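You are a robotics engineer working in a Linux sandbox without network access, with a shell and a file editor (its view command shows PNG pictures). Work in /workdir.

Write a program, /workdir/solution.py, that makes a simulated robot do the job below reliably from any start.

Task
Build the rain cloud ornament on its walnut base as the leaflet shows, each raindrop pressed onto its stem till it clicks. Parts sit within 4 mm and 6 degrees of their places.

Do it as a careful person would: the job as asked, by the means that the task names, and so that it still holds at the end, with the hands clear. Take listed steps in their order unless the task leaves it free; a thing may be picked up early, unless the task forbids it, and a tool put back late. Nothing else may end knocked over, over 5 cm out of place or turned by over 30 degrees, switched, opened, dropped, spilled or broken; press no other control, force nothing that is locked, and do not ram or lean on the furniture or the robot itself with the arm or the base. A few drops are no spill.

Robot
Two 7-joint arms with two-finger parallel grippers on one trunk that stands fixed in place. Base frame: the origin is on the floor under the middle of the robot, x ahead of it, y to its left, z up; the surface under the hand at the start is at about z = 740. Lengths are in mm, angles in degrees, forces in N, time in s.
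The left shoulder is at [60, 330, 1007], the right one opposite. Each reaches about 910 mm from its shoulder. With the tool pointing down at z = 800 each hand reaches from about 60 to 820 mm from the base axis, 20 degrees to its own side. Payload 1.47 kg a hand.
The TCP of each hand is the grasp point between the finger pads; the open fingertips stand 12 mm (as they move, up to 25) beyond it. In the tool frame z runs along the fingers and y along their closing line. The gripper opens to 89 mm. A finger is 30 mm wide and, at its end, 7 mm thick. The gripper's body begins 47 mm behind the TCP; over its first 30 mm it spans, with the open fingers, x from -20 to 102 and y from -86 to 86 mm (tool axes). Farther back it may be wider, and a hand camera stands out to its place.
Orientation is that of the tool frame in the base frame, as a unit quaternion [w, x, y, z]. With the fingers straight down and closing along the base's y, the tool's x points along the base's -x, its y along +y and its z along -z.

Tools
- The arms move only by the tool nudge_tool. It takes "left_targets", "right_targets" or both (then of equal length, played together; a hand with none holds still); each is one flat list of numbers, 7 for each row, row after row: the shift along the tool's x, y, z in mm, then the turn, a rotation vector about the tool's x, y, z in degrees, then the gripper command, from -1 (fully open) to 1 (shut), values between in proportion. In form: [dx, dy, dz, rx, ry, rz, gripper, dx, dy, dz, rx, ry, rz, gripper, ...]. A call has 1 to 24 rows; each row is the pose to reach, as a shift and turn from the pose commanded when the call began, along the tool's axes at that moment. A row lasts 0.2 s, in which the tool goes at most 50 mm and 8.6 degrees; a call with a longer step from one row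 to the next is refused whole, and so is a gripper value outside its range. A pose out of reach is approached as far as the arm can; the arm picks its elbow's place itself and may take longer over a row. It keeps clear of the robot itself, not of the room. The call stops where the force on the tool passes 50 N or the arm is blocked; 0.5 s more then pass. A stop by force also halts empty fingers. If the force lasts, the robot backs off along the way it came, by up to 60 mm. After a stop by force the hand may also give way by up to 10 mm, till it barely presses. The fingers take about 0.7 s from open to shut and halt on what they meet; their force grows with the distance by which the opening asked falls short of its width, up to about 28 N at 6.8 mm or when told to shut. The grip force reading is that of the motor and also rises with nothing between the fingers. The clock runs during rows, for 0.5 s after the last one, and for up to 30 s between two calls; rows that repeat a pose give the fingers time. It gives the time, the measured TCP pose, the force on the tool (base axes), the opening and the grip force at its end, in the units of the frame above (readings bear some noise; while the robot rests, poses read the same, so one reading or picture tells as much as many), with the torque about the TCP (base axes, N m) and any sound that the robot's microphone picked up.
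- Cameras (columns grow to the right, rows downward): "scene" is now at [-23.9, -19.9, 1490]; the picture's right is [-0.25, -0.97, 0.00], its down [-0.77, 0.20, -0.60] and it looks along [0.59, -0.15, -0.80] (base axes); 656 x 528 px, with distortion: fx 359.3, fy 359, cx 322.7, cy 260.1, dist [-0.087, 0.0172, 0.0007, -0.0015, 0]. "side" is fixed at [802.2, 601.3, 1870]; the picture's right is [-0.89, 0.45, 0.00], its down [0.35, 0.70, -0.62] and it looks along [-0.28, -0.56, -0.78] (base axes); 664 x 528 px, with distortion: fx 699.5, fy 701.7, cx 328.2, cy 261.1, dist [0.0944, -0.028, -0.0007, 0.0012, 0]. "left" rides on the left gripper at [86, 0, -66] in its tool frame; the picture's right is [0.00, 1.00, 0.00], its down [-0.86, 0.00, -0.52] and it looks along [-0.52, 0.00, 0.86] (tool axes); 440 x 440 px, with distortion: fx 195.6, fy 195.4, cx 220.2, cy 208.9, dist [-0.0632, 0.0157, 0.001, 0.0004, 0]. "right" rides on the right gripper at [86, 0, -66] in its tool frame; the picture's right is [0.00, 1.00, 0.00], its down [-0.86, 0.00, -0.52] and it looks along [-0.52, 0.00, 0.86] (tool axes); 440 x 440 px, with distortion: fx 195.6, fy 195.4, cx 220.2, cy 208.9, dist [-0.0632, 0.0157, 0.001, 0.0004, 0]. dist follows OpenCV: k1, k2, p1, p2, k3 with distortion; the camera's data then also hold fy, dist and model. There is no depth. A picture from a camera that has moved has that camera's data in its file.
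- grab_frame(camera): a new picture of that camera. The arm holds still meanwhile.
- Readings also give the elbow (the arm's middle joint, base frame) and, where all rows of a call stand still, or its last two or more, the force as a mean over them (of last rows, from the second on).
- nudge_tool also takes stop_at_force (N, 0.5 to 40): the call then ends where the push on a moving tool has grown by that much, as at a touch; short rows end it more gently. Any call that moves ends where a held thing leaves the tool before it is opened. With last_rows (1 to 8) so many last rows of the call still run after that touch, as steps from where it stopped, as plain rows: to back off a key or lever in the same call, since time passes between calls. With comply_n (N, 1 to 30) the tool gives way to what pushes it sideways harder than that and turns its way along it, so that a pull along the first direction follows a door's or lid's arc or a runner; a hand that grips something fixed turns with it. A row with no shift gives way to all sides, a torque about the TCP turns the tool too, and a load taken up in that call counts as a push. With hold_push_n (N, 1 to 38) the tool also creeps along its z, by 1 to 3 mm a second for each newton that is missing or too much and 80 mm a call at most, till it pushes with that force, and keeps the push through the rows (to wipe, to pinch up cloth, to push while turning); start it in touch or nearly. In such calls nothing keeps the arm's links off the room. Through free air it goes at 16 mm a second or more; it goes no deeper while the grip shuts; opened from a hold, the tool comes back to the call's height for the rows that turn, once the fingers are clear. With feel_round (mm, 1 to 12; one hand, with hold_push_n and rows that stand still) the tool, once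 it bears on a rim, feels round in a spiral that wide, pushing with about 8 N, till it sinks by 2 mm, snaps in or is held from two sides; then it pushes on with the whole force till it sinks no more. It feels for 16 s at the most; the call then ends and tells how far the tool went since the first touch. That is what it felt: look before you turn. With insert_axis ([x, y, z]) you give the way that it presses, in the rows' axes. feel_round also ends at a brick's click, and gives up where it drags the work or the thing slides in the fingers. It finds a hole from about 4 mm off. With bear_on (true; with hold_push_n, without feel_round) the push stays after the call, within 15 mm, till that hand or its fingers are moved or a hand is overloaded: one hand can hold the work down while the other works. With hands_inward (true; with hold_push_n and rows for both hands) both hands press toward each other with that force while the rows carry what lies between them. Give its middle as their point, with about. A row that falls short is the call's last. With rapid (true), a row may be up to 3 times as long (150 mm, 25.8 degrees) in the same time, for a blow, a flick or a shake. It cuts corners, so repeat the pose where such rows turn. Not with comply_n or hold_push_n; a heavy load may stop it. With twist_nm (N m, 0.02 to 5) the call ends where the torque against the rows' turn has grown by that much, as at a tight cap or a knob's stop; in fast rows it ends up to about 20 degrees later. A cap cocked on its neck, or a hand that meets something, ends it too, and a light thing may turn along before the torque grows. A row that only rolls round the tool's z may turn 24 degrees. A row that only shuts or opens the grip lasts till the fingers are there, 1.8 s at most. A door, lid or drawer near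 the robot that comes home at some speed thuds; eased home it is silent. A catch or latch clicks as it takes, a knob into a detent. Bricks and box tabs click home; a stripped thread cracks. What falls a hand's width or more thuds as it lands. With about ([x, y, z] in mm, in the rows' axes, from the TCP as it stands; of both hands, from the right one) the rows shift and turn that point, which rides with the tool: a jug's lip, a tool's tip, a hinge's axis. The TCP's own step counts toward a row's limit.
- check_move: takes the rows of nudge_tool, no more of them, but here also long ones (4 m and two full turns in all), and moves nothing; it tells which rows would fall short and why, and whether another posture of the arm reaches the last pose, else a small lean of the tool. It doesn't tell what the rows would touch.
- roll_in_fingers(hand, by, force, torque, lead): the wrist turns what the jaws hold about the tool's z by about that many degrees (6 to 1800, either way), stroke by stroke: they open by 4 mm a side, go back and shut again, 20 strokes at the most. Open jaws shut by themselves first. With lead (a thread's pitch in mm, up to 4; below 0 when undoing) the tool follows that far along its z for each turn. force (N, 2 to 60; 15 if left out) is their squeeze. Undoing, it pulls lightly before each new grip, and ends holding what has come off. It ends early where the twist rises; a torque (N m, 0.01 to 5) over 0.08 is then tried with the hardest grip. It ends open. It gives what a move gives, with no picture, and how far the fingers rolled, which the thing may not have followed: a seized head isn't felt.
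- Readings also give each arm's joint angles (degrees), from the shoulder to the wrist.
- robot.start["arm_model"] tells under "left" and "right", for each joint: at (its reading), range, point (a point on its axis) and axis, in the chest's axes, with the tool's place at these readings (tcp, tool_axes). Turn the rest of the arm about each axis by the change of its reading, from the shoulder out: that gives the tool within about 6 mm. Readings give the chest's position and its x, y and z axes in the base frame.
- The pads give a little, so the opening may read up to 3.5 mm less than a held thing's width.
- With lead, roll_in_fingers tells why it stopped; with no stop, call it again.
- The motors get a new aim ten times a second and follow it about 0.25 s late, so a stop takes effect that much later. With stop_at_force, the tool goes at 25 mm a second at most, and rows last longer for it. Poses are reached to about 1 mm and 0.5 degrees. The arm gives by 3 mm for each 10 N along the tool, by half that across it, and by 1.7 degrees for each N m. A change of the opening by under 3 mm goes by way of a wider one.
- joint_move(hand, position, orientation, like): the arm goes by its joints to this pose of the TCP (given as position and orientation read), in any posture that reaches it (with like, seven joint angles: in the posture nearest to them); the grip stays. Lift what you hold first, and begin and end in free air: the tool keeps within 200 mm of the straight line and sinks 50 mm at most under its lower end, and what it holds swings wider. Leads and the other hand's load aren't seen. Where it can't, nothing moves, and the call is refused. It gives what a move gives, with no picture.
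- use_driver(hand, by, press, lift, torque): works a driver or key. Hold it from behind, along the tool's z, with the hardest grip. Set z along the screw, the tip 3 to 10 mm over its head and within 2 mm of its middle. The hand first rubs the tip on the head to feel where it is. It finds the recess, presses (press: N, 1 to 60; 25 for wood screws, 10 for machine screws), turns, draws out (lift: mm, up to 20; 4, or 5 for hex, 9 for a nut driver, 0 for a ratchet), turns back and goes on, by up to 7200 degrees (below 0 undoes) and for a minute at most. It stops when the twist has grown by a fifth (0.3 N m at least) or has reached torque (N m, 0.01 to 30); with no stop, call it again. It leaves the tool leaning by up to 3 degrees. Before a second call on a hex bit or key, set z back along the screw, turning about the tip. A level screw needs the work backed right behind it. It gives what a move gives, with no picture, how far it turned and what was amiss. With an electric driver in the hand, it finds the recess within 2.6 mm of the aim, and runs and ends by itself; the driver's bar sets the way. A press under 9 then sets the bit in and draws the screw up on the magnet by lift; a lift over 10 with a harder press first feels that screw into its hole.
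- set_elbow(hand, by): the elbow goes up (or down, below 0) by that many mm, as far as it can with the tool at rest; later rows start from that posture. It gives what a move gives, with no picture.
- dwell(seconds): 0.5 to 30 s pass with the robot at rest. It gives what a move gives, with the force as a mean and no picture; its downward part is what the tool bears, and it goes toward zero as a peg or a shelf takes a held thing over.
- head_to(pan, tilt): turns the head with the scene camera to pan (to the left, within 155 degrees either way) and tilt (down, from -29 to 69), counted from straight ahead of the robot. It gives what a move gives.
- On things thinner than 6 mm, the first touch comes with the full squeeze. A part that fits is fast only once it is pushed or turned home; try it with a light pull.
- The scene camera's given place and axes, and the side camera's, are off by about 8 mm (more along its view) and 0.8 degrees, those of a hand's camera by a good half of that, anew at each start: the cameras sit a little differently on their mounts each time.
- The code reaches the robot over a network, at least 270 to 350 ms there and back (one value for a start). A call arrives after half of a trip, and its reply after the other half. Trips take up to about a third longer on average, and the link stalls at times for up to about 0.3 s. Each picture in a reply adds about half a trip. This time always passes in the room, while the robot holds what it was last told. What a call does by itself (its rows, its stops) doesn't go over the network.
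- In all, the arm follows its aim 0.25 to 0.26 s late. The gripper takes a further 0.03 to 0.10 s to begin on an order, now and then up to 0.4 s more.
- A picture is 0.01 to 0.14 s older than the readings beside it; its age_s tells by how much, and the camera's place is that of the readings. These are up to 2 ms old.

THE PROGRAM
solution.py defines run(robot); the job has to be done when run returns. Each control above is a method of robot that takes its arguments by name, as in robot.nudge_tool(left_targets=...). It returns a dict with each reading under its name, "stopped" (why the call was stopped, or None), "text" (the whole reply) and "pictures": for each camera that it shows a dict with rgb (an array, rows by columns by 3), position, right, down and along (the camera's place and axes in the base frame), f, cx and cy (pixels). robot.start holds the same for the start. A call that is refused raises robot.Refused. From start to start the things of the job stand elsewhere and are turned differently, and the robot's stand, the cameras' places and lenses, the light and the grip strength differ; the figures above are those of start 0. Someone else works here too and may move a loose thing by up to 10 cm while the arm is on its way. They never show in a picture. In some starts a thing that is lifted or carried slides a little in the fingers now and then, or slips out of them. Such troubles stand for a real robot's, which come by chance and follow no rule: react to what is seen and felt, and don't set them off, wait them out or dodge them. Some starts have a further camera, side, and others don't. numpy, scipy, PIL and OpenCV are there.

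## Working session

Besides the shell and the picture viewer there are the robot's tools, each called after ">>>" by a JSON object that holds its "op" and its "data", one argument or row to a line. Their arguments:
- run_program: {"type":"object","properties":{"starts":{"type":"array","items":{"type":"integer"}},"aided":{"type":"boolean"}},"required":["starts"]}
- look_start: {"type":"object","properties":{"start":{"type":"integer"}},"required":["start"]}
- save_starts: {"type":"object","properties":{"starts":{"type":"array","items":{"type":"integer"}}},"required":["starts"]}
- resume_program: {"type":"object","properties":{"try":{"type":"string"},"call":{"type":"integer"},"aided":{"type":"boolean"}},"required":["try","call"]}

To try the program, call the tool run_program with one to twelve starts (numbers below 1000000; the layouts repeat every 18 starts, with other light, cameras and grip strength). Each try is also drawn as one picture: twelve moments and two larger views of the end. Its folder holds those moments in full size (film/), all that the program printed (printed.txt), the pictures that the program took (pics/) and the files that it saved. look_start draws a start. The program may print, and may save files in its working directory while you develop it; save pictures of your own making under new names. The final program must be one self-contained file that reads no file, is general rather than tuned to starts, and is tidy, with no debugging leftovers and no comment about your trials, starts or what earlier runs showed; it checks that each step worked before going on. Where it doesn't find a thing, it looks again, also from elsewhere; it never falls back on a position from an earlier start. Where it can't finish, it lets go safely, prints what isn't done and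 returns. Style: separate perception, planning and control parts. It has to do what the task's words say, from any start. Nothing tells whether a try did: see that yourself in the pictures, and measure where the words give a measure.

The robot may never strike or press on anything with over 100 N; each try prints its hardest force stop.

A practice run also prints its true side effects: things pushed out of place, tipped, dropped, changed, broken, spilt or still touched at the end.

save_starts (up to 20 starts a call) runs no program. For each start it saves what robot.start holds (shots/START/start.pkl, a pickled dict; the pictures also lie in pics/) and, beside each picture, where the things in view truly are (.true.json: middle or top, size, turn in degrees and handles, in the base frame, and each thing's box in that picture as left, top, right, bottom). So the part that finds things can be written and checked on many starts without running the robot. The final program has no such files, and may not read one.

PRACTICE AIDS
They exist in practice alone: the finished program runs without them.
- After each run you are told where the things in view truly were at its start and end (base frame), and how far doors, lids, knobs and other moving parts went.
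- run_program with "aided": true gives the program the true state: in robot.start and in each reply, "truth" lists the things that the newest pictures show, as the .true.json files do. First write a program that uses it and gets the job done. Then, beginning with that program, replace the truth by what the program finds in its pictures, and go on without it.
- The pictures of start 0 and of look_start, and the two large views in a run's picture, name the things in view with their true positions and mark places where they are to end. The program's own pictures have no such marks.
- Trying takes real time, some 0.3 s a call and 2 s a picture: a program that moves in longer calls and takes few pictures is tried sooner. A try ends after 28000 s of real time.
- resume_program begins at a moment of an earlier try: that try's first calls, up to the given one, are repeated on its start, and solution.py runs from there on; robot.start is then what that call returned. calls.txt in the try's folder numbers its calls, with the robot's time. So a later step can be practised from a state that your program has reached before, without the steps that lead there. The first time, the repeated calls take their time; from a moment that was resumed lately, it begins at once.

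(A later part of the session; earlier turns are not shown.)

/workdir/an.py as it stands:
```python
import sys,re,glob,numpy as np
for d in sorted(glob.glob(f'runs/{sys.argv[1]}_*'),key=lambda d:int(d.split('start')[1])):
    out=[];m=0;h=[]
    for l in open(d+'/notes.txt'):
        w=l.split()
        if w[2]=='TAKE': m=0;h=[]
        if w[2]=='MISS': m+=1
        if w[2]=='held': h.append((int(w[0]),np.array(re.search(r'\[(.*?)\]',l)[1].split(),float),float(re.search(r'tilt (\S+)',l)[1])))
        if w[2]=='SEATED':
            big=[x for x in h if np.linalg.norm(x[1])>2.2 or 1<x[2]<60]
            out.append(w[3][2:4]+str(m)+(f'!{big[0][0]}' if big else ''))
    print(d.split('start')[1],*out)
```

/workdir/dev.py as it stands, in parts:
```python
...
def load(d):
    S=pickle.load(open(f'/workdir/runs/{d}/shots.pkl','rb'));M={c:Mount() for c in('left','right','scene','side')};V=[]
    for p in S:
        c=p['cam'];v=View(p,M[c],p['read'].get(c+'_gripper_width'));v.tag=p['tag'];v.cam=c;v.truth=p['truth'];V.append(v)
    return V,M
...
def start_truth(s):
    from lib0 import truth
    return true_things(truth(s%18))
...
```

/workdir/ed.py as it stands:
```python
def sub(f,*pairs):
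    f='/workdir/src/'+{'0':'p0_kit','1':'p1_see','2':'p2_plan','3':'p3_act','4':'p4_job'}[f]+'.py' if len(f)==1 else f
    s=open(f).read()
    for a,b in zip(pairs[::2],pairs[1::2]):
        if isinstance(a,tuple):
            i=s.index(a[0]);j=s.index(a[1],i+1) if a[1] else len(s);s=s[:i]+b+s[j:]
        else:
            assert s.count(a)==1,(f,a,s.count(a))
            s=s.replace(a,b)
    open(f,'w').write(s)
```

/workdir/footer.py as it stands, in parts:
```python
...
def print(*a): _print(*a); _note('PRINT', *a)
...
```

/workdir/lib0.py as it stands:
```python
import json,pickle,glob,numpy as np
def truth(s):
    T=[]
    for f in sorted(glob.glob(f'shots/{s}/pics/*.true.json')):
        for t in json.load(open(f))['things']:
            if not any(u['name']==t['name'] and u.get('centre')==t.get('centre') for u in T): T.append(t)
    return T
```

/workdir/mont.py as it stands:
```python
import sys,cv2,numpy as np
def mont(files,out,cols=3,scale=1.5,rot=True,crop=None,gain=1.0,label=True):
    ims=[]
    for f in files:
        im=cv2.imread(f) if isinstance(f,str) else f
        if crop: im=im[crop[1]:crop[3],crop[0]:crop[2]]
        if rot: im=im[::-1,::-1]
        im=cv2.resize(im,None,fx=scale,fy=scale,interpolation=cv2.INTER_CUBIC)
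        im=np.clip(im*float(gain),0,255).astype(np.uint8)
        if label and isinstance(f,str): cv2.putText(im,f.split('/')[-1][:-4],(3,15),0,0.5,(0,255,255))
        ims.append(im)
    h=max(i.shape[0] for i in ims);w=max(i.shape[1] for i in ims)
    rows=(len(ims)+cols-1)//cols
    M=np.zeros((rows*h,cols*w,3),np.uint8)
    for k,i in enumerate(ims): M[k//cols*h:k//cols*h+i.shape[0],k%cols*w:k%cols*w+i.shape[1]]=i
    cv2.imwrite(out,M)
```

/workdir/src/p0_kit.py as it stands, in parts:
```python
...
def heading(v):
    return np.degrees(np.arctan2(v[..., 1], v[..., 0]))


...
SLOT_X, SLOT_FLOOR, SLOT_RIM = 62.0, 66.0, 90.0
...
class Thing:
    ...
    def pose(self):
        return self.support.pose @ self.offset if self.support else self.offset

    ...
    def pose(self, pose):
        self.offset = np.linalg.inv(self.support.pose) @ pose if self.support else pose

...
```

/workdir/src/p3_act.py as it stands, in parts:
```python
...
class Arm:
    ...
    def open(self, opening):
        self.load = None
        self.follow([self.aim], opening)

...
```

```bash
cd /workdir && sed -n 22,262p src/p1_see.py; cat dev.py; cat mock.py | head -120
```

```text
        self.stated[:3, :3] = Rotation.from_matrix(axes).as_matrix()
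        self.focal = np.array([picture["f"], picture.get("fy", picture["f"])], float)
        self.centre = np.array([picture["cx"], picture["cy"]], float)
        self.dist = np.r_[np.ravel(picture.get("dist", [])), np.zeros(5)][:5]
        self.clear = np.zeros(self.rgb.shape[:2], np.uint8)
        self.clear[3:-3, 3:-3] = 1
        if opening is not None:
            self._mask_gripper(opening)
        self._fields = {}

    @property
    def pose(self):
        return self.stated @ motion(self.mount.error)

    @property
    def eye(self):
        return self.pose[:3, 3]

    @property
    def tool(self):
        return self.stated @ np.linalg.inv(CAMERA_ON_TOOL)

    def project(self, points):
        p = local(self.pose, points)
        depth = np.maximum(p[..., 2], 0.3 * np.hypot(p[..., 0], p[..., 1]) + 1e-6)
        x, y = p[..., 0] / depth, p[..., 1] / depth
        k1, k2, p1, p2, k3 = self.dist
        r = x * x + y * y
        gain = 1 + r * (k1 + r * (k2 + r * k3))
        bent = [x * gain + 2 * p1 * x * y + p2 * (r + 2 * x * x), y * gain + p1 * (r + 2 * y * y) + 2 * p2 * x * y]
        return np.stack(bent, -1) * self.focal + self.centre

    def on_level(self, pixel, z):
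        """The point at height z that shows at a pixel."""
        matrix = np.array([[self.focal[0], 0, self.centre[0]], [0, self.focal[1], self.centre[1]], [0, 0, 1]])
        flat = cv2.undistortPoints(np.float64(pixel).reshape(1, 1, 2), matrix, self.dist).ravel()
        ray = self.pose[:3, :3] @ np.r_[flat, 1]
        return self.eye + ray * (z - self.eye[2]) / min(ray[2], -1e-3)

    def shows(self, points, hiders=()):
        """Which points are in the picture, and not behind the gripper or a hider."""
        shown = sample(self.clear, self.project(points), cv2.INTER_NEAREST) > 0
        eye = self.eye
        for thing in hiders:
            start = local(thing.pose, points)
            ray = local(thing.pose, eye) - start + 1e-9
            for centre, half, radius in thing.shape.boxes:
                a = (centre - half - radius - start) / ray
                b = (centre + half + radius - start) / ray
                enter, leave = np.minimum(a, b).max(-1), np.maximum(a, b).min(-1)
                shown &= ~((enter < leave) & (leave > 0.002) & (enter < 1))
        return shown

    def _mask_gripper(self, opening):
        tip, gap = finger_tip(opening), opening / 2
        solids = [lattice([-28, 28], np.linspace(-55, 55, 9), [-45, -75])]
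        for side in (-1, 1):
            solids.append(lattice([-17, 17], side * (gap + np.array([-0.8, 14])), [tip + 1, tip - 45]))
            solids.append(np.vstack([lattice([-17, 17], side * (gap + np.array([1, 22])), [tip - 36, -47]),
                                     lattice([-10, 10], [side * (gap + 58)], [tip - 62, -75])]))
        for solid in solids:
            self._blank(self.clear, carry(self.tool, solid))

    def _blank(self, mask, points):
        pixels = np.clip(self.project(points), -2000, 2000)
        cv2.fillConvexPoly(mask, cv2.convexHull(np.int32(np.round(pixels))), 0)

    def without(self, things):
        """Mask of the pixels that show neither the gripper nor one of the things."""
        mask = np.ones_like(self.clear)
        for thing in things:
            points = carry(thing.pose, thing.shape.skin)
            ahead = unit(local(self.pose, points))[:, 2] > 0.35
            if ahead.sum() > 2:
                self._blank(mask, points[ahead])
        return cv2.erode(mask, np.ones((7, 7))) & self.clear

    def colours(self):
        """Log ratios to the table's own colour: brightness, red to green, blue to green."""
        logs = np.log(cv2.GaussianBlur(self.rgb, (0, 0), 0.7) + 4)
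        channels = np.dstack([logs[..., 1], logs[..., 0] - logs[..., 1], logs[..., 2] - logs[..., 1]])
        table = lattice(np.arange(220, 900, 12), np.arange(-800, 400, 12), [TABLE_Z])
        table = table[self.shows(table)]
        seen = sample(channels, self.project(table)) if len(table) > 50 else channels[self.clear > 0]
        plain = seen[np.hypot(seen[:, 1], seen[:, 2] - 0.05) < 0.25]
        return channels - np.median(plain if len(plain) > 20 else seen, 0)

    def ink(self, kind):
        """For each pixel, how much it has that kind of thing's colour (0 to 1)."""
        light, red, blue = np.moveaxis(self.colours, -1, 0)
        margins = COLOUR_RULES[kind](light, red, blue)
        return np.float32(np.clip(0.5 + np.min(margins, 0) / 0.1, 0, 1))

    def edge_field(self, blur):
        """Per pixel, the edge's doubled direction, as a vector that is longer for a clearer edge."""
        if blur not in self._fields:
            dy, dx = np.gradient(cv2.GaussianBlur(self.rgb, (0, 0), blur), axis=(0, 1))
            field = np.dstack([(dx * dx - dy * dy).sum(2), 2 * (dx * dy).sum(2)])
            size = np.sqrt(np.linalg.norm(field, axis=2, keepdims=True) + 1e-6)
            self._fields[blur] = np.float32(field / size / (size + 8 / blur) * self.clear[..., None])
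        return self._fields[blur]


def pale_wood(light, red, blue):
    return light + 0.6, red - 0.08, -blue - 0.22, -blue - 1.35 * red, 0.6 + blue


def dull_gray(light, red, blue):
    """Without colour of its own, but brighter or darker than what lies around it."""
    around = cv2.medianBlur(np.uint8(np.clip(128 + 80 * light, 0, 255)), 61) / 80 - 1.6
    contrast = cv2.morphologyEx(np.float32(abs(light - around)), cv2.MORPH_CLOSE, np.ones((3, 3)))
    return contrast - 0.13, 0.17 - abs(red), 0.22 - abs(blue)


def polished_steel(light, red, blue):
    """A narrow gleam without colour of its own."""
    gleam = cv2.morphologyEx(np.float32(light), cv2.MORPH_TOPHAT, cv2.getStructuringElement(cv2.MORPH_ELLIPSE, (9, 9)))
    return cv2.dilate(gleam, np.ones((3, 3))) - 0.15, 0.2 - abs(red), 0.25 - abs(blue)


COLOUR_RULES = {
    "base": lambda light, red, blue: (0.25 - light, red - 0.12, -blue - 0.02, blue + 1.3 * red),
    "rack": pale_wood,
    "holder": pale_wood,
    "leaflet": lambda light, red, blue: (light - 0.2, 0.22 - abs(red), 0.28 - abs(blue)),
    "white cloud": lambda light, red, blue: (0.5 * (light - 0.33), 0.13 - abs(red), 0.16 - abs(blue)),
    "gray cloud": dull_gray,
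    "short stem": polished_steel,
    "long stem": polished_steel,
    "raindrop": lambda light, red, blue: (blue - 0.25, -red - 0.15),
    "post": lambda light, red, blue: (red - 0.05, -blue - 0.45),
    "sun": lambda light, red, blue: (red - 0.05, -blue - 0.6, -blue - 3.3 * red),
    "plate": lambda light, red, blue: (-blue - 0.35, -blue - 1.5 * red),
    "coloured": lambda light, red, blue: (np.hypot(red, blue) - 0.17, light + 2),
}


def sample(image, pixels, method=cv2.INTER_LINEAR):
    """The image's values at any array of (column, row) places; zero outside."""
    flat = np.float32(np.clip(pixels, -9, 9999)).reshape(-1, 2)
    padded = np.zeros((-(-max(len(flat), 1) // 1024), 1024, 2), np.float32)
    padded.reshape(-1, 2)[:len(flat)] = flat
    values = cv2.remap(image, padded, None, method).reshape((-1,) + image.shape[2:])
    return values[:len(flat)].reshape(pixels.shape[:-1] + image.shape[2:])


# ---- Fitting a shape's edges to pictures ------------------------------------

ON_TABLE = (30, 30, 0, 0, 0, 10)
FIXED = (0, 0, 0, 0, 0, 0)
WIDE_SEARCH = (14, 10, 6, 3, 2, 1.3, 1.3)
EDGE_CONTRAST = 7.0


def visible_edges(thing, pose, view, hiders=()):
    """The edge points that the view shows of a thing at a pose, with their pixels and normals."""
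    points, tangents = thing.shape.contour(local(pose, view.eye))
    shown = view.shows(carry(pose, points), [t for t in hiders if t is not thing])
    points, tangents = points[shown], tangents[shown]
    pixels = view.project(carry(pose, points))
    ahead = unit(view.project(carry(pose, points + 0.1 * tangents)) - pixels)
    return points, pixels, np.c_[ahead[:, 1], -ahead[:, 0]]


def find_edges(view, pixels, normals, reach):
    """Offset along each normal to the picture's edge there, and whether there is one."""
    steps = np.arange(-reach - 1.5, reach + 1.51, 0.25)
    places = pixels[:, None] + normals[:, None] * steps[:, None]
    sideways = normals[:, None, ::-1] * [0.7, -0.7]
    profile = sum(sample(view.rgb, places + k * sideways, cv2.INTER_CUBIC) for k in (-1, 0, 1)) / 3
    contrast = np.linalg.norm(profile[:, 6:] - profile[:, :-6], axis=2)
    steps = steps[3:-3]
    peak = np.zeros_like(contrast, bool)
    peak[:, 1:-1] = (contrast[:, 1:-1] >= contrast[:, 2:]) & (contrast[:, 1:-1] > contrast[:, :-2])
    merit = peak * np.sqrt(contrast) * np.exp(-0.5 * (steps / reach) ** 2) * (abs(steps) <= reach)
    best = merit.argmax(1)
    height = contrast[np.arange(len(best)), best]
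    weight = np.clip(contrast - 0.6 * height[:, None], 0, None) * (abs(steps - steps[best][:, None]) < 1.1)
    offset = (weight * steps).sum(1) / (weight.sum(1) + 1e-9)
    return offset, (merit.max(1) > 0) & (height > EDGE_CONTRAST)


def common_shift(view, pixels, normals, reach):
    """The shift that lays a whole outline best on the picture's edges."""
    shifts = lattice(*[np.arange(-reach, reach + 1)] * 2)
    seen = sample(view.edge_field(1.2), pixels + shifts[:, None])
    score = np.einsum("spk,pk->s", seen, doubled(normals))
    return shifts[np.argmax((score + 1) * (1 - 0.15 * (shifts ** 2).sum(1) / reach ** 2))]


def doubled(normals):
    return np.float32(np.c_[normals[:, 0] ** 2 - normals[:, 1] ** 2, 2 * normals[:, 0] * normals[:, 1]])


def agreement(group, views, hiders=()):
    """The share of the things' visible edge points that lie on an edge of the pictures."""
    hits = count = 0
    for thing, view in itertools.product(group, views):
        _, pixels, normals = visible_edges(thing, thing.pose, view, hiders)
        offset, found = find_edges(view, pixels, normals, 2.5)
        hits += np.sum(found & (abs(offset) < 0.9))
        count += len(found)
    return hits / max(count, 25)


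def fit(group, views, freedom, hiders=(), reaches=(3, 2, 1.3), pivot=None, mount=None):
    """Moves a thing, and a camera's mount if given, till the edges match the views.

    The group is that thing, then others that go with it. freedom is how far it
    may plausibly be off, along and about the axes of the pivot.
    """
    pivot = frame(*group[0].middle) if pivot is None else pivot
    free = np.flatnonzero(freedom)
    spread = np.r_[np.array(freedom, float)[free], [4, 4, 6, 0.6, 0.6, 0.6] if mount else []]
    state = np.r_[np.zeros(len(free)), mount.error if mount else []]
    offsets = np.linalg.inv(pivot) @ np.array([thing.pose for thing in group])

    def poses(values):
        if mount:
            mount.error = values[-6:]
        six = np.zeros(6)
        six[free] = values[:len(free)]
        return pivot @ motion(six) @ offsets

    def misses(values, matches):
        now = poses(values)
        return np.concatenate([((view.project(carry(now[i], points)) - pixels) * normals).sum(1)
                               for i, view, points, pixels, normals in matches])

    for span in reaches:
        matches, reach = [], min(span, 3)
        for (i, pose), view in itertools.product(enumerate(poses(state)), views):
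            points, pixels, normals = visible_edges(group[i], pose, view, hiders)
            if span > reach:
                pixels = pixels + common_shift(view, pixels, normals, span)
            offset, found = find_edges(view, pixels, normals, reach)
            matches.append((i, view, points[found], (pixels + normals * offset[:, None])[found], normals[found]))
        miss = misses(state, matches)
        slope = np.array([(misses(state + 0.01 * e, matches) - miss) / 0.01 for e in np.eye(len(state))]).T
        step = np.zeros(len(state))
import glob,pickle,sys,time,json
exec(''.join(open(f).read() for f in sorted(glob.glob('/workdir/src/p*.py'))))
from mont import mont
np.set_printoptions(suppress=True,linewidth=200,precision=2)
NAME={'walnut base':'base','brass post':'post','small gray cloud':'gray cloud'}
STARTS=(0,1,3,4,5,7,9,10,11,12,16,17)
def load(d):
    S=pickle.load(open(f'/workdir/runs/{d}/shots.pkl','rb'));M={c:Mount() for c in('left','right','scene','side')};V=[]
    for p in S:
        c=p['cam'];v=View(p,M[c],p['read'].get(c+'_gripper_width'));v.tag=p['tag'];v.cam=c;v.truth=p['truth'];V.append(v)
    return V,M
def true_things(tr):
    out=[Thing(NAME.get(t['name'],t['name']),frame(*t['centre'][:2],t['foot_top_z'][0],t['yaw'])) for t in tr]
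    P=[t for t in out if t.kind=='post']
    if len(P)==2: out.append(Thing('rack',frame(P[0].pose[0,3]-22,(P[0].pose[1,3]+P[1].pose[1,3])/2,740,-90)))
    for t in list(out):
        if t.kind=='sun': out.append(Thing('holder',frame(t.pose[0,3],t.pose[1,3]+45,740,-90)))
    return out
def start_truth(s):
    from lib0 import truth
    return true_things(truth(s%18))
def desc(t): return np.r_[t.pose[:3,3],heading(t.pose[:3,0])].round(1)
def draw(v,things,hiders=(),s=2,crop=None,gain=1.3):
    im=np.clip(cv2.resize(v.rgb[...,::-1]*(0.6+0.4*v.clear[...,None]).astype(np.float32),None,fx=s,fy=s,interpolation=cv2.INTER_CUBIC)*gain,0,255).astype(np.uint8)
    for t in things:
        _,px,n=visible_edges(t,t.pose,v,hiders);o,f=find_edges(v,px,n,2.5)
        for p,g in zip(px,f&(abs(o)<.75)): cv2.circle(im,tuple(np.int32(np.round((p+.5)*s-.5))),1 if s>1.5 else 0,(0,255,0) if g else (0,0,255),-1)
    if crop:
        c=np.int32(v.project(things[0].middle)*s);im=cv2.getRectSubPix(im,(crop,crop),(float(c[0]),float(c[1])))
    return im
def pic(run,n,mount,opening=89):
    f=glob.glob(f'/workdir/runs/{run}/pics/{n:03d}_*.png')[0];p=json.load(open(f[:-3]+'json'));p['rgb']=cv2.imread(f)[...,::-1]
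    return View(p,mount,opening)
def piclist(run): return [(int(f.split('/')[-1][:3]),f.split('_')[-1][:-4]) for f in sorted(glob.glob(f'/workdir/runs/{run}/pics/*.png')) if not f.split('/')[-1].startswith('000')]
def survey(run):
    P=piclist(run);M={c:Mount() for c in('left','right','scene')}
    k=next(i for i in range(4,len(P)) if P[i-1][1]=='left' and P[i][1]=='right')
    V={c:[pic(run,n,M[c],None if c=='scene' else 89) for n,cc in P[:k] if cc==c] for c in M}
    own,other,ov=V['right'],V['left'],V['scene'][0];room=Room();first=other[:2]+own[:2]
    room.discover_leaflets(ov,first);base=spot('base',first,740,room.things)[0]
    fit([base], own, (30, 30, 3, 0, 0, 10), (), WIDE_SEARCH, mount=M['right']);room.table=base.pose[2,3];room.things.append(base)
    for kind in CONTENTS: room.discover_fixture(kind,own)
    base.pose=base.pose@frame(yaw=90+90*plate_side(base,own,room.things))
    fit(room.of("base", "rack", "post"), other, FIXED, room.things, WIDE_SEARCH, mount=M['left']);views=own+other
    for l in room.of('leaflet'): fit([l], views, ON_TABLE, room.things, WIDE_SEARCH)
    room.discover("white cloud", views, 1);room.discover("raindrop", views, 5)
    room.clutter = Clutter(views, room.things, room.table)
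    return room,M,views,ov
def plan_img(room,s=0.6):
    im=np.full((int(850*s),int(1400*s),3),60,np.uint8);P=lambda p:np.int32(np.c_[(700-p[:,1])*s,(1000-p[:,0])*s])
    c=lattice(AREA_X,AREA_Y,[745]);c=c[room.clutter.distance(c)<0.5]
    for p,z in zip(P(c),c[:,-1]): cv2.rectangle(im,tuple(p-1),tuple(p+1),(0,int(np.clip(z-740,0,255)),200),-1)
    for t in room.things: cv2.polylines(im,[cv2.convexHull(P(carry(t.pose,t.shape.corners)))],True,(255,255,255))
    return im
def rp(r,s='right'):
    p=frame(*r[s+'_position']);p[:3,:3]=Rotation.from_quat(np.roll(r[s+'_orientation'],-1)).as_matrix();return p
@functools.cache
def getlog(run):
    st,L=pickle.load(open(f'/workdir/runs/{run}/log.pkl','rb'));G=[i+1 for i,c in enumerate(L) if c[0]=='grab_frame']
    return st,L,dict(zip(G,piclist(run)))
def at(run,call):
    """view and room as they were at that grab_frame call"""
    st,L,P=getlog(run);r=L[call-1][2];M=Mount();op,M.error,T=r['extra'];v=pic(run,P[call][0],M,op);v.truth=r.get('truth');v.load=r.get('load');v.opening=op;v.cam=P[call][1]
    room=Room();room.things=[Thing(k,p) for k,p in T];room.table=room.of('base')[0].pose[2,3] if room.of('base') else 740.
    return v,room
def notes(run,*keys): return [(int(l.split()[0]),l.split(None,2)[2].strip()) for l in open(f'/workdir/runs/{run}/notes.txt') if len(l.split())>2 and l.split()[2] in keys]
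def runs(n): return sorted((d.split('/')[-1] for d in glob.glob(f'/workdir/runs/{n}_*')),key=lambda d:int(d.split('start')[1]))
import re
def vec(s,i=0): return np.array(re.findall(r'\[(.*?)\]',s)[i].replace(',',' ').split(),float)
def job_at(run,call):
    st,L,P=getlog(run)
    class Rb: start=st;Refused=KeyError
    J=Job(Rb);R=J.room;R.__dict__.update(survey(run)[0].__dict__);R.things=at(run,max(c for c in P if c<=call))[1].things;J.base=R.of('base')[0]
    for t in R.things:
        for f in R.of('rack','holder'):
            if t.kind in LENGTH and t.upright and f.distance(t.pose[:3,3])<0: t.put(t.pose,f)
    for s in STEPS:
        try: g,sup=J.goal(s)
        except KeyError: break
        for t in R.of(s[0]):
            if np.linalg.norm(t.pose[:3,3]-g[:3,3])<5: J.built[s]=t;t.put(t.pose,sup)
    return J
tl=lambda p:f'{wrap(tool_yaw(p)):.0f}/{np.degrees(np.arcsin(p[2,0])):.0f}'
"""Crude kinematic stand-in with a flat renderer, to catch crashes. usage: mock.py start [slip_at_carry ...]"""
import sys,pickle,numpy as np,cv2
src=open('/workdir/solution.py').read();exec(src)
from lib0 import truth
s0=int(sys.argv[1]);SLIP=[int(a) for a in sys.argv[2:]]
COL={'base':(105,80,67),'rack':(190,160,115),'holder':(190,160,115),'leaflet':(200,200,200),'white cloud':(200,200,200),'gray cloud':(70,70,70),'sun':(170,130,25),'post':(120,90,35),'raindrop':(35,70,140),'short stem':(175,175,175),'long stem':(175,175,175)}
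class Rb:
    replay=True
    class Refused(Exception): pass
    def __init__(s):
        s.start=pickle.load(open(f'shots/{s0}/start.pkl','rb'));s.t=0;s.P={};s.w={};s.held={};s.n=0
        for h in('left','right'): s.P[h]=shifted(tool_pose(180),s.start[h+'_position']);s.w[h]=89.;s.held[h]=None
        T=[Thing(_NAME.get(t['name'],t['name']),frame(*t['centre'][:2],t['foot_top_z'][0],t['yaw'])) for t in truth(s0)]
        P=[t for t in T if t.kind=='post'];u=[t for t in T if t.kind=='sun'][0]
        s.T=T+[Thing('rack',frame(P[0].pose[0,3]-22,(P[0].pose[1,3]+P[1].pose[1,3])/2,740,-90)),Thing('holder',frame(u.pose[0,3],u.pose[1,3]+45,740,-90)),Thing('leaflet',frame(830,-100,740,-90)),Thing('leaflet',frame(810,500,740,-90))]
        s.K={h:Kinematics(s.start['arm_model'][h],frame(0,0,1007)) for h in s.P}
    def rep(s,stop=None,**k):
        r=dict(stopped=stop,time_s=s.t,**k)
        for h,P in s.P.items(): r.update({h+'_position':P[:3,3].tolist(),h+'_orientation':np.roll(Rotation.from_matrix(P[:3,:3]).as_quat(),1).tolist(),h+'_gripper_width':s.w[h],h+'_grip_force':0,h+'_contact_force':[0,0,0],h+'_mean force':[0,0,0],h+'_joint angles':[0,0,0,0,0,0,-s.K[h].sense*s.K[h].twist(P)],h+'_elbow':[0,0,0]})
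        return r
    def dwell(s,seconds): s.t+=seconds;return s.rep()
    def joint_move(s,hand,position,orientation,like=None):
        s.P[hand]=frame(*position);s.P[hand][:3,:3]=Rotation.from_quat(np.roll(orientation,-1)).as_matrix();s.t+=3;return s.rep()
    def head_to(s,**k): return s.rep()
    def check_move(s,**k): return {}
    def nudge_tool(s,**k):
        h='left' if 'left_targets' in k else 'right';rows=np.reshape(k[h+'_targets'],(-1,7));P0=s.P[h];s.t+=.8
        assert len(rows)<=24 and abs(rows[:,6]).max()<=1
        for r in rows:
            P=P0@motion(r[:6]);d=difference(s.P[h],P);assert np.linalg.norm(d[:3])<=50 and np.linalg.norm(d[3:])<=8.6,d
            down=P[2,3]<s.P[h][2,3]-.1;s.P[h]=P;s.t+=.2;w=(1-r[6])*44.5
            if s.held[h]:
                t,g=s.held[h];t.pose=P@g
                if w>s.w[h]+1: s.held[h]=None;s.w[h]=w
                elif s.n in SLIP and len(rows)>9 and (r==rows[len(rows)//2]).all():
                    SLIP.remove(s.n);s.held[h]=None;s.w[h]=0.
                    while True:
                        t.pose=frame(*(t.middle[:2]*.5+[220,-80]+np.random.normal(0,60,2)),740,np.random.uniform(0,360))@stances(t.kind)[int(t.kind in('raindrop','white cloud'))]
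                        if all(u is t or u.distance(carry(t.pose,t.shape.core)).min()>15 for u in s.T): break
                    return s.rep('the held thing left the tool',heard='thud')
                elif down and 'stop_at_force' in k:
                    z=carry(t.pose,t.shape.corners)[:,2].min();fl=740
                    for u in s.T:
                        q=local(u.pose,t.pose[:3,3])
                        if u is t or abs(q[1])>4 or abs(q[0])>(4 if u.shape.round else 115): continue
                        fl=max(fl,{'base':903 if t.kind=='white cloud' else 748,'short stem':799,'long stem':839,'white cloud':969,'rack':745,'holder':746}.get(u.kind,0))
                    if z<fl: s.P[h]=raised(P,fl-z);t.pose=s.P[h]@g;return s.rep("the force on the tool changed by as much as was asked; row's line",**({'heard':'snap'} if fl in(799,839) else {}))
            else:
                w0=s.w[h];s.w[h]=w
                if w<1:
                    for t in s.T:
                        pts=carry(P,lattice(np.arange(-15,16,2),np.arange(-w0/2,w0/2+.1,.5),np.arange(0,25,2)))
                        if t.kind in LENGTH and (m:=t.shape.contains(local(t.pose,pts))).any():
                            y=local(P,pts[m])[:,1];s.w[h]=np.ptp(y)+.3;s.held[h]=(t,frame(y=-(y.min()+y.max())/2)@np.linalg.inv(P)@t.pose);s.n+=1
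        return s.rep()
    def grab_frame(s,camera):
        C=s.P[camera]@CAMERA_ON_TOOL if camera in s.P else frame(-24,-20,1490,-15)@pitch(138)@frame(yaw=-90);H,Wd=s.start['pictures'][camera]['rgb'].shape[:2];p=dict(s.start['pictures'][camera],position=C[:3,3],right=C[:3,0],down=C[:3,1],along=C[:3,2]);v=View(p,Mount());im=np.full((3*H,3*Wd,3),120,np.uint8);F=[]
        def face(t,pts,c,key=0):
            W=carry(t.pose,pts)
            if unit(local(C,W))[:,2].min()>.3: F.append((key if t.kind in('base','rack','holder','leaflet') else 5000-np.linalg.norm(W.mean(0)-C[:3,3]),v.project(W),c,t.shape.round))
        for t in s.T:
            sh=t.shape;c=np.array(COL[t.kind],float)
            if sh.round: face(t,sh.corners,c);continue
            e=local(t.pose@sh.stance,C[:3,3]);o=sh.outline if len(sh.outline)>4 else np.vstack([np.linspace(a,b,12,endpoint=False) for a,b in zip(sh.outline,np.roll(sh.outline,-1,0))])
            for a,b in zip(o,np.roll(o,-1,0)):
                if (e[0]-a[0])*(b[1]-a[1])-(e[1]-a[1])*(b[0]-a[0])>0: face(t,carry(sh.stance,[[*a,-sh.half],[*b,-sh.half],[*b,sh.half],[*a,sh.half]]),c*(.75 if len(sh.outline)==4 else 1.15))
                if abs(e[2])>sh.half: z=np.sign(e[2])*sh.half;face(t,carry(sh.stance,[[*a,z],[*b,z],[*o.mean(0),z]]),c,1)
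            if t.kind=='base':
                for r,_ in sh.openings: face(t,r,c*.1,2)
                if e[1]<-48: face(t,np.array([[-40,-48,6],[40,-48,6],[40,-48,20],[-40,-48,20]]),np.array(COL['post'],float),2)
        for _,px,c,hull in sorted(F,key=lambda f:f[0]):
            q=np.int32(np.round((px*3+1)*8));cv2.fillPoly(im,[cv2.convexHull(q) if hull else q],c.tolist(),shift=3)
        p['rgb']=cv2.GaussianBlur(cv2.resize(im,(Wd,H),interpolation=cv2.INTER_AREA),(0,0),.6);return dict(stopped=None,pictures={camera:p})
np.random.seed(s0);r=Rb();run(r);open('/tmp/notes.txt','w').write('\n'.join(_R.notes)+'\n')
```

```bash
cd /workdir && ls runs | tr '\n' ' ' | cut -c1-1500; echo; grep -H "slipped\|missed\|no longer\|met some" runs/*/printed.txt | sed 's/runs.//; s/.printed.txt//' | cut -c1-130; python an.py 011 | cut -c1-200; grep -l feel_round runs/*/calls.txt | head -3
```

```text
002_start0 003_start2 004_start2 005_start2 006_start2 007_start0 007_start1 007_start10 007_start11 007_start12 007_start16 007_start17 007_start3 007_start4 007_start5 007_start7 007_start9 008_start0 008_start5 009_start0 009_start1 009_start10 009_start11 009_start13 009_start14 009_start15 009_start2 009_start3 009_start6 009_start7 009_start8 010_start14 010_start15 010_start3 011_start0 011_start10 011_start12 011_start13 011_start14 011_start15 011_start17 011_start2 011_start4 011_start6 011_start8 011_start9 

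009_start0:raindrop at -36 mm: the raindrop is no longer where it was
009_start1:post at -110 mm: the fingers met something on the way to the post
009_start1:post at -110 mm: the fingers met something on the way to the post
009_start10:raindrop at -36 mm: the raindrop slipped out of the fingers
009_start10:raindrop at -36 mm: the fingers met something on the way to the raindrop
009_start11:post at -110 mm: the fingers met something on the way to the post
009_start11:post at -110 mm: the fingers met something on the way to the post
009_start13:short stem at -72 mm: the short stem slipped out of the fingers
009_start14:raindrop at +72 mm: the raindrop slipped out of the fingers
009_start2:post at -110 mm: the fingers met something on the way to the post
009_start2:post at -110 mm: the fingers met something on the way to the post
009_start2:post at -110 mm: the fingers met something on the way to the post
009_start3:raindrop at +0 mm: the raindrop is no longer where it was
009_start6:post at -110 mm: the fingers met something on the way to the post
009_start7:post at -110 mm: the fingers met something on the way to the post
011_start0:raindrop at -36 mm: the fingers missed the raindrop
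011_start10:raindrop at +0 mm: the raindrop is no longer where it was
011_start14:raindrop at +72 mm: the raindrop slipped out of the fingers
011_start17:raindrop at +36 mm: the raindrop slipped out of the fingers
011_start6:raindrop at +72 mm: the raindrop is no longer where it was
011_start9:white cloud at +0 mm: the white cloud is no longer where it was
0 sh1 sh0 sh1 lo14 lo1 ra0 ra0 ra0 ra0 ra0 po0 po2 wh0 su4 gr0
2 sh4!42 sh3 sh0 lo0 lo3 ra0!150 ra0 ra0 ra0 ra0 po0 po0 wh0 su0 gr0
4 sh1 sh1 sh0 lo0 lo4 ra0 ra0 ra0 ra0 ra0 po0 po0 wh0 su3 gr1
6 sh1 sh0 sh0 lo1 lo2 ra0 ra0 ra0 ra0 ra0 po0 po0 wh0 su0 gr0
8 sh1 sh1 sh1 lo0 lo3 ra0 ra0 ra0 ra0 ra0 po0 po0!245 wh0 su0 gr0
9 sh14 sh0 sh1 lo0 lo0 ra0 ra0 ra0 ra0 ra0 po0 po0 wh1 su0 gr0
10 sh0 sh4!57 sh3 lo12 lo41!162 ra0 ra0 ra0
12 sh2 sh0 sh15 lo0 lo1 ra0 ra0 ra0 ra0 ra0 po0 po0 wh0 su3 gr0
13 sh3 sh1 sh1 lo0 lo0 ra0 ra0 ra0 ra0 ra0 po2 po0 wh1 su0 gr0!281
14 sh0 sh1!59 sh0 lo11!93 lo14 ra0 ra0 ra2 ra0
15 sh0 sh2 sh0!82 lo0 lo5 ra0 ra0 ra0 ra0 ra0 po2 po1 wh0 su3 gr0
17 sh0 sh0 sh0 lo1 lo4 ra0!140 ra0 ra0 ra0 ra0 po0 po0 wh0 su0 gr0
```

```bash
cd /workdir && grep -l -i "feel\|spiral" runs/00[2-8]*/printed.txt runs/00[2-8]*/calls.txt 2>/dev/null | head; grep -h -i "felt\|spiral\|sank\|since the first" runs/00[2-8]*/printed.txt | cut -c1-420 | head -6; head -5 runs/011_start0/calls.txt | cut -c1-200; sed -n '/SEATED (.short stem., 72/,/SEATED (.long stem., -36/p' runs/011_start0/notes.txt | cut -c1-130 | head -30
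```

```text
r go [ 580.8 -116.1  823.5] err [ -1.2   0.  -17.3] [-0.02 -0.57  0.11] F [0.1, 0.1, 0.2] w 7.6 27.9 [  20   23    3  120  -18   23 -141] 29.9 stopped in row 2 (right hand): it sank and bears again, or is held from two sides; the commanded pose is now the measured one {'the right tool went since the first touch': [-1.7, -0.4, -17.2]}
r go [ 587.  -151.5  893. ] err [ 3.1 -1.7 -0.1] [ 0.45 -0.02 -0.62] F [-0.3, 2.0, 7.1] w 9.9 27.5 [  12   12    9  120  -20   32 -143] 96.7  {'the right tool went since the first touch': [2.8, -1.7, 0.2], 'stops so far': '4, the hardest at 63 N'}
   [578.8, -150.9, 844.7] F [-1.09, -0.79, 3.88] w 8.3 110.7 row 2 (right hand): it sank and bears again, or is held from two sides; the com {'the right tool went since the first touch': [-1.0, 0.8, -17.2]}
   [583.4, -82.2, 916.9] F [-0.15, 0.11, 6.95] w 10.3 312.1  {'the right tool went since the first touch': [-0.2, -1.3, -0.8]}
1 1.1 s nudge_tool
2 2.8 s nudge_tool
3 7.0 s joint_move
4 11.1 s joint_move
5 11.5 s grab_frame
88 t193 SEATED ('short stem', 72) [ 352. -253.  848.] yaw42 tilt-22 [  7  -4  12 142  -8  63 -16]
88 t193 TAKE r long stem [641.  32. 833.] yaw135 tilt-7 cost1.5
91 t201 track rack True 1.00 [ 0.   0.1 -0.1] true-est None
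93 t207 feel 4 [-0.1 -1.4  0.3] [0.4, 0.0, -1.0] 
95 t209 held long stem true-est(tool) [-0.8  0.3  0.2] tilt 0 w 8.1 28.1
98 t216 held long stem true-est(tool) [-0.4 -0.3 -0.4] tilt 0 w 8.1 27.7
98 t216 inhand [-0.   0.1  0.2] [ 0.1  0.  -0. ]
98 t216 track base True 0.99 [0.  0.2 0. ] true-est [ 0.3 -0.2 -0.1]
101 t221 feel 3 [ 0.3 -0.2 18.1] [-0.3, 1.1, 0.5] stop
101 t221 MISS [-0.1 -0.5]
102 t221 held long stem true-est(tool) [-0.5 -0.4 -0.3] tilt 0 w 8.1 27.4
104 t224 feel 3 [ 0.5 -0.  17.9] [1.0, 0.1, -0.7] stop
104 t224 MISS [ 0.  -0.2]
105 t224 held long stem true-est(tool) [-0.6 -0.1 -0.4] tilt 0 w 8.1 27.5
107 t227 feel 3 [ 1.  -0.6 17.8] [-0.1, -0.5, 0.4] stop
107 t227 MISS [ 0.4 -0.6]
108 t227 held long stem true-est(tool) [-0.9 -0.5 -0.5] tilt 0 w 8.1 27.4
110 t231 feel 3 [ 0.6  0.4 18.4] [-0.8, 0.0, 0.6] stop
110 t231 MISS [-0.5 -0.3]
111 t231 held long stem true-est(tool) [-0.9 -0.5  0.1] tilt 0 w 8.1 27.8
113 t234 feel 3 [ 0.8 -0.5 18.2] [0.2, 0.2, 0.3] stop
113 t234 MISS [ 1.  -0.4]
114 t234 held long stem true-est(tool) [-0.5 -0.2 -0.2] tilt 0 w 8.1 27.8
116 t237 feel 3 [ 0.1 -0.  19. ] [0.3, 0.0, -0.1] stop
116 t237 MISS [-1.4  0.2]
117 t237 held long stem true-est(tool) [-1.1 -0.2 -0.3] tilt 0 w 8.1 27.1
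119 t241 feel 3 [ 0.  -0.7 18.3] [0.3, 0.1, -0.5] stop
119 t241 MISS [0.9 0.4]
120 t241 held long stem true-est(tool) [-0.3 -0.3 -0. ] tilt 0 w 8.1 27.6
122 t244 feel 3 [-0.1 -0.3 19.1] [0.0, 0.4, -0.5] stop
```

```bash
cd /workdir && cat > t20.py <<'E'
import pickle,glob,collections
C=collections.Counter()
for f in sorted(glob.glob('runs/0*/log.pkl')):
    try: st,L=pickle.load(open(f,'rb'))
    except Exception as e: continue
    for n,k,r in L:
        if 'feel_round' in k:
            key=(f[5:8],str({a:b for a,b in k.items() if 'targets' not in a and a!='insert_axis'}),str(r['stopped'])[:140] if isinstance(r,dict) else r)
            C[key]+=1
            if C[key]==1 and isinstance(r,dict): print(len(k.get('right_targets',[]))//7,{a:b for a,b in r.items() if not a.startswith(('left','right','chest','head','truth'))})
for k,v in C.items(): print(v,k)
E
python t20.py | cut -c1-420; grep -h -c "it sank" runs/009*/printed.txt runs/009*/notes.txt runs/010*/notes.txt 2>/dev/null | tr '\n' ' '; ls runs/009_start0; grep -n "feel_round" -r --include=*.py . | cut -c1-220 | head
```

```text
0 0 0 0 0 0 0 0 0 0 0 0 0 0 0 calls.txt
film
film.png
pics
printed.txt
solution.py
./t20.py:7:        if 'feel_round' in k:
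./runs/009_start13/solution.py:1303:        options = {"feel_round": search} if search else {}
./runs/006_start2/solution.py:115:            a.go(h,hold_push_n=force,feel_round=2.5,insert_axis=list(R2.T@[0,0,-1]));print('   depth',D())
./runs/009_start3/solution.py:1303:        options = {"feel_round": search} if search else {}
./runs/008_start0/solution.py:1280:        options = {"feel_round": search} if search else {}
./runs/008_start5/solution.py:1280:        options = {"feel_round": search} if search else {}
./runs/009_start8/solution.py:1303:        options = {"feel_round": search} if search else {}
./runs/009_start7/solution.py:1303:        options = {"feel_round": search} if search else {}
./runs/009_start1/solution.py:1303:        options = {"feel_round": search} if search else {}
./runs/009_start0/solution.py:1303:        options = {"feel_round": search} if search else {}
```

```bash
cd /workdir && sed -n 1296,1312p runs/009_start3/solution.py; grep -n "def insert" -A32 runs/009_start3/solution.py | cut -c1-150; sed -n '/^1[0-9][0-9] /p' runs/011_start4/notes.txt | grep -A3 -B3 "HEARD" | head -30 | cut -c1-140; grep "feel" runs/011_start4/notes.txt | tail -14 | cut -c1-120
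```

```text
        return self.move(raised(self.pose, -by), step=3.0, stop_at_force=force)

    def rise(self, by, step=20.0):
        return self.move(raised(self.pose, by), step=step)

    def press(self, force, search=None):
        """Pushes straight down; with search, feels round so widely for a hole first."""
        options = {"feel_round": search} if search else {}
        self.follow([self.pose] * 4, hold_push_n=force, insert_axis=(-self.pose[2, :3]).tolist(), **options)


# =============================================================================
# The job
# =============================================================================

# The leaflet's steps: each part, and where it goes along the base, to the right as seen from the front.
STEPS = ([("short stem", x) for x in (-72, 0, 72)] + [("long stem", x) for x in (-36, 36)]
1576:    def insert(self, arm, place):
1577-        kind = arm.load.part.kind
1578-        depth, foot = SEAT_DEPTH[kind], arm.load.grip[:3, 3]
1579-        arm.sounds = ""
1580-        arm.move(raised(place, depth + HOVER))
1581-        arm.close_in(place, foot, depth + np.array([8, 3]))
1582-        for x, y in PROBES:
1583-            if x or y:
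1584-                arm.rise(4)
1585-                arm.close_in(shifted(place, carry(frame(yaw=tool_yaw(place)), [x, y, 0])), foot, [depth + 2.5], 0.7)
1586-            arm.lower(arm.pose[2, 3] - place[2, 3] + 3, 3.0)
1587-            if arm.pose[2, 3] - place[2, 3] > 2:
1588-                arm.lower(arm.pose[2, 3] - place[2, 3] + 3, 6.0)
1589-            if arm.pose[2, 3] - place[2, 3] < 2:
1590-                break
1591-            arm.look()
1592-        else:
1593-            raise Setback(f"the {kind} didn't go in")
1594-        if kind == "raindrop" and "snap" not in arm.sounds:
1595-            arm.lower(8, force=20)
1596-            if "snap" not in arm.sounds:
1597-                raise Setback("the raindrop didn't click")
1598-
1599-    def recover(self):
1600-        """After a setback, gets both hands into free air, and notes a part that is lost."""
1601-        for arm in self.arms:
1602-            if np.linalg.norm(difference(arm.pose, arm.rest_pose)) < 20:
1603-                continue
1604-            try:
1605-                arm.wait(1.5)
1606-            except Slipped:
1607-                self.room.last_seen[arm.load.part.kind] = arm.pose[:3, 3]
1608-                arm.load = None
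140 t281 held raindrop true-est(tool) [ 0.2 -1.   0.4] tilt 0 w 24.0 28.2
140 t281 inhand [0.  0.  0.7] [ 0.1 -0.  -0. ]
140 t281 track base True 0.99 [-0.1 -0.2 -0. ] true-est [-0.3 -0.5 -0.5]
143 t286 HEARD snap
143 t286 feel 3 [1.  0.1 1.5] [-0.6, -0.1, 1.4] stop
146 t289 SEATED ('raindrop', 0) [ 554. -215.  874.] yaw100 tilt0 [-44  26  63 115 -29  55 -66]
146 t289 TAKE r raindrop [395. -94. 766.] yaw120 tilt0 cost0.6
--
155 t307 held raindrop true-est(tool) [-0.1 -1.3  0.1] tilt 0 w 23.6 27.8
155 t307 inhand [ 0.  -0.   0.5] [-0.3 -0.  -0. ]
155 t307 track base True 0.98 [ 0. -0.  0.] true-est [-0.2 -0.4 -0.5]
158 t312 HEARD snap
158 t312 feel 3 [0.1 0.3 1.4] [-0.5, 0.0, 2.5] 
161 t315 SEATED ('raindrop', -72) [ 542. -143.  875.] yaw100 tilt0 [-32  26  59 113 -27  56 -59]
161 t315 TAKE r raindrop [ 420. -180.  766.] yaw118 tilt0 cost0.6
--
170 t333 held raindrop true-est(tool) [-0.3 -0.3 -0.2] tilt 0 w 24.1 28.4
170 t333 inhand [ 0.  -0.   0.8] [-0.5 -0.  -0. ]
170 t333 track base True 0.99 [-0.2  0.2  0. ] true-est [-0.4 -0.6 -0.5]
173 t338 HEARD snap
173 t338 feel 3 [ 0.1 -0.2  1.4] [-0.6, 0.6, -0.8] stop
176 t341 SEATED ('raindrop', 72) [ 566. -285.  875.] yaw100 tilt0 [-51  25  62 115 -27  55 -75]
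176 t341 TAKE r raindrop [ 709. -141.  766.] yaw136 tilt0 cost0.6
--
185 t358 held raindrop true-est(tool) [-1.  -1.3  0.6] tilt 0 w 24.1 27.5
185 t358 inhand [ 0.  -0.   0.7] [-0.6 -0.  -0. ]
185 t358 track base True 0.98 [ 0.2 -0.2 -0. ] true-est [-0.3 -0.4 -0.5]
188 t363 HEARD snap
188 t363 feel 3 [-0.1  0.5  1.5] [-0.7, -0.4, -0.1] stop
191 t366 SEATED ('raindrop', -36) [ 548. -179.  915.] yaw100 tilt-0 [-41  22  64 111 -23  60 -66]
210 t405 feel 4 [ 0.4 -0.5 -0.3] [-0.2, -0.3, -0.8] 
218 t419 feel 3 [ 0.2 -0.   1.7] [-1.2, 0.5, 1.1] stop
226 t442 feel 4 [-0.2 -0.2  0. ] [0.4, 0.5, 0.6] 
234 t459 feel 3 [-0.6  0.3  1.4] [0.4, -1.0, -0.3] stop
241 t472 feel 4 [ 0.1 -0.2 -0.1] [0.1, -0.3, 0.3] 
249 t487 feel 3 [0.5 0.4 1.4] [0.9, 0.5, -1.4] stop
256 t500 feel 4 [-0.2 -0.7  0.2] [0.0, 0.8, 0.3] 
264 t513 feel 3 [ 0.7  0.2 24.5] [0.6, -0.6, 0.2] stop
267 t516 feel 3 [ 0.6  0.5 24.2] [-0.1, 0.3, -0.4] stop
270 t520 feel 3 [ 0.8  0.3 24.5] [1.0, -0.2, -0.2] stop
273 t524 feel 3 [-0.1  0.6  1.6] [-0.3, -0.2, 0.0] stop
280 t537 feel 4 [ 0.7 -0.2  0.5] [-0.4, -0.1, 0.2] 
288 t551 feel 3 [-0.5  0.4 24.6] [0.6, 0.2, 0.9] stop
291 t556 feel 3 [ 0.2 -0.9  1.6] [0.0, -0.3, -0.1] stop
```

```bash
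cd /workdir && cp -r src src_011 && cat > e1.py <<'E'
from ed import sub
sub('0',"SLOT_X, SLOT_FLOOR, SLOT_RIM = 62.0","SLOT_X, SLOT_FLOOR, SLOT_RIM = 60.0",
"""    u = np.linspace(-8.4, 8.4, 9)
    return np.array([[x + s * v, s * 5.4, 54 + np.sqrt(36 ** 2 - v ** 2)] for s in (-1, 1) for v in u])
""","""    return np.array([[u, side * 5.4, 54 + np.sqrt(36 ** 2 - (abs(u) - 62) ** 2)]
                     for side in (-1, 1) for u in x + side * np.linspace(-8.4, 8.4, 9)])
""")
sub('1',('def held_pose','def plate_side'),'',
"""    for yaw in np.arange(-140, -39, 4) if kind == "leaflet" else np.arange(-180, 180, np.clip(150 / half, 4, 30)):
""","""    yaws = (-140, -39) if kind == "leaflet" else (-180, 0) if stance[2, 2] > 0.95 else (-180, 180)
    for yaw in np.arange(*yaws, np.clip(150 / half, 4, 30)):
""")
E
python e1.py; grep -n "on_level" src/*.py; cat t6.py; python - <<'E'
from dev import *
print([int(heading([t for t in start_truth(s) if t.kind=='white cloud'][0].pose[:3,0])) for s in range(18)])
E
```

```text
src/p1_see.py:54:    def on_level(self, pixel, z):
from dev import *
for s in eval(sys.argv[1]):
    S=pickle.load(open(f'shots/{s}/start.pkl','rb'))
    class Rb: start=S;Refused=KeyError
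    J=Job(Rb);R=J.room;R.__dict__.update(survey(sorted(d for d in glob.glob(f'runs/*_start{s}') if len(piclist(d[5:]))>14)[-1][5:])[0].__dict__);J.base=R.of('base')[0]
    a=J.builder;P=a.planner;now=a.rest_pose;t0=time.time();out=[]
    tl=lambda p:f'{wrap(tool_yaw(p)):.0f}/{np.degrees(np.arcsin(p[2,0])):.0f}'
    for st in STEPS:
        goal,sup=J.goal(st)
        o=[(p,P.grasp(p,goal,sup,now)) for p in J.loose(st[0])];p,g=min(o,key=lambda o:o[1].cost if o[1] else 99)
        if not g or g.cost>3:
            h=J.helper.planner.grasp(p,frame(400,0,740),None,now);out.append(f'{st[0][:2]} HELP {g and round(g.cost,1)} {h and round(h.cost,1)}')
        else:
          try:
            w1=P.route(now,a.kinematics.twist(now),raised(g.pick,g.rise+10),(g.opening,)*2);L=Load(p,g.grip,g.width);R.things.remove(p)
            pl=P.placing(L,goal,sup,g.pick);now=raised(g.pick,g.rise);w2=P.route(now,a.kinematics.twist(now),raised(pl,SEAT_DEPTH[st[0]]+HOVER),(g.width,)*2,L);now=raised(pl,120 if st[0]=='post' else 45)
            out.append(f'{st[0][:2]} {g.cost:.1f}'+(f' {tl(g.pick)}>{tl(pl)} h{np.linalg.inv(g.grip)[2,3]:.0f}' if g.cost>2 or st[0]=='post' else ''))
          except Setback as e: out.append(f'{st[0][:2]} {e}')
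        p.put(goal,sup);J.built[st]=p;p in R.things or R.things.append(p)
    print(s,f'{time.time()-t0:.0f}s',*out,sep='|')
[-86, -86, -95, -62, -89, -87, -116, -89, -99, -114, -89, -66, -84, -102, -89, -78, -87, -103]
```

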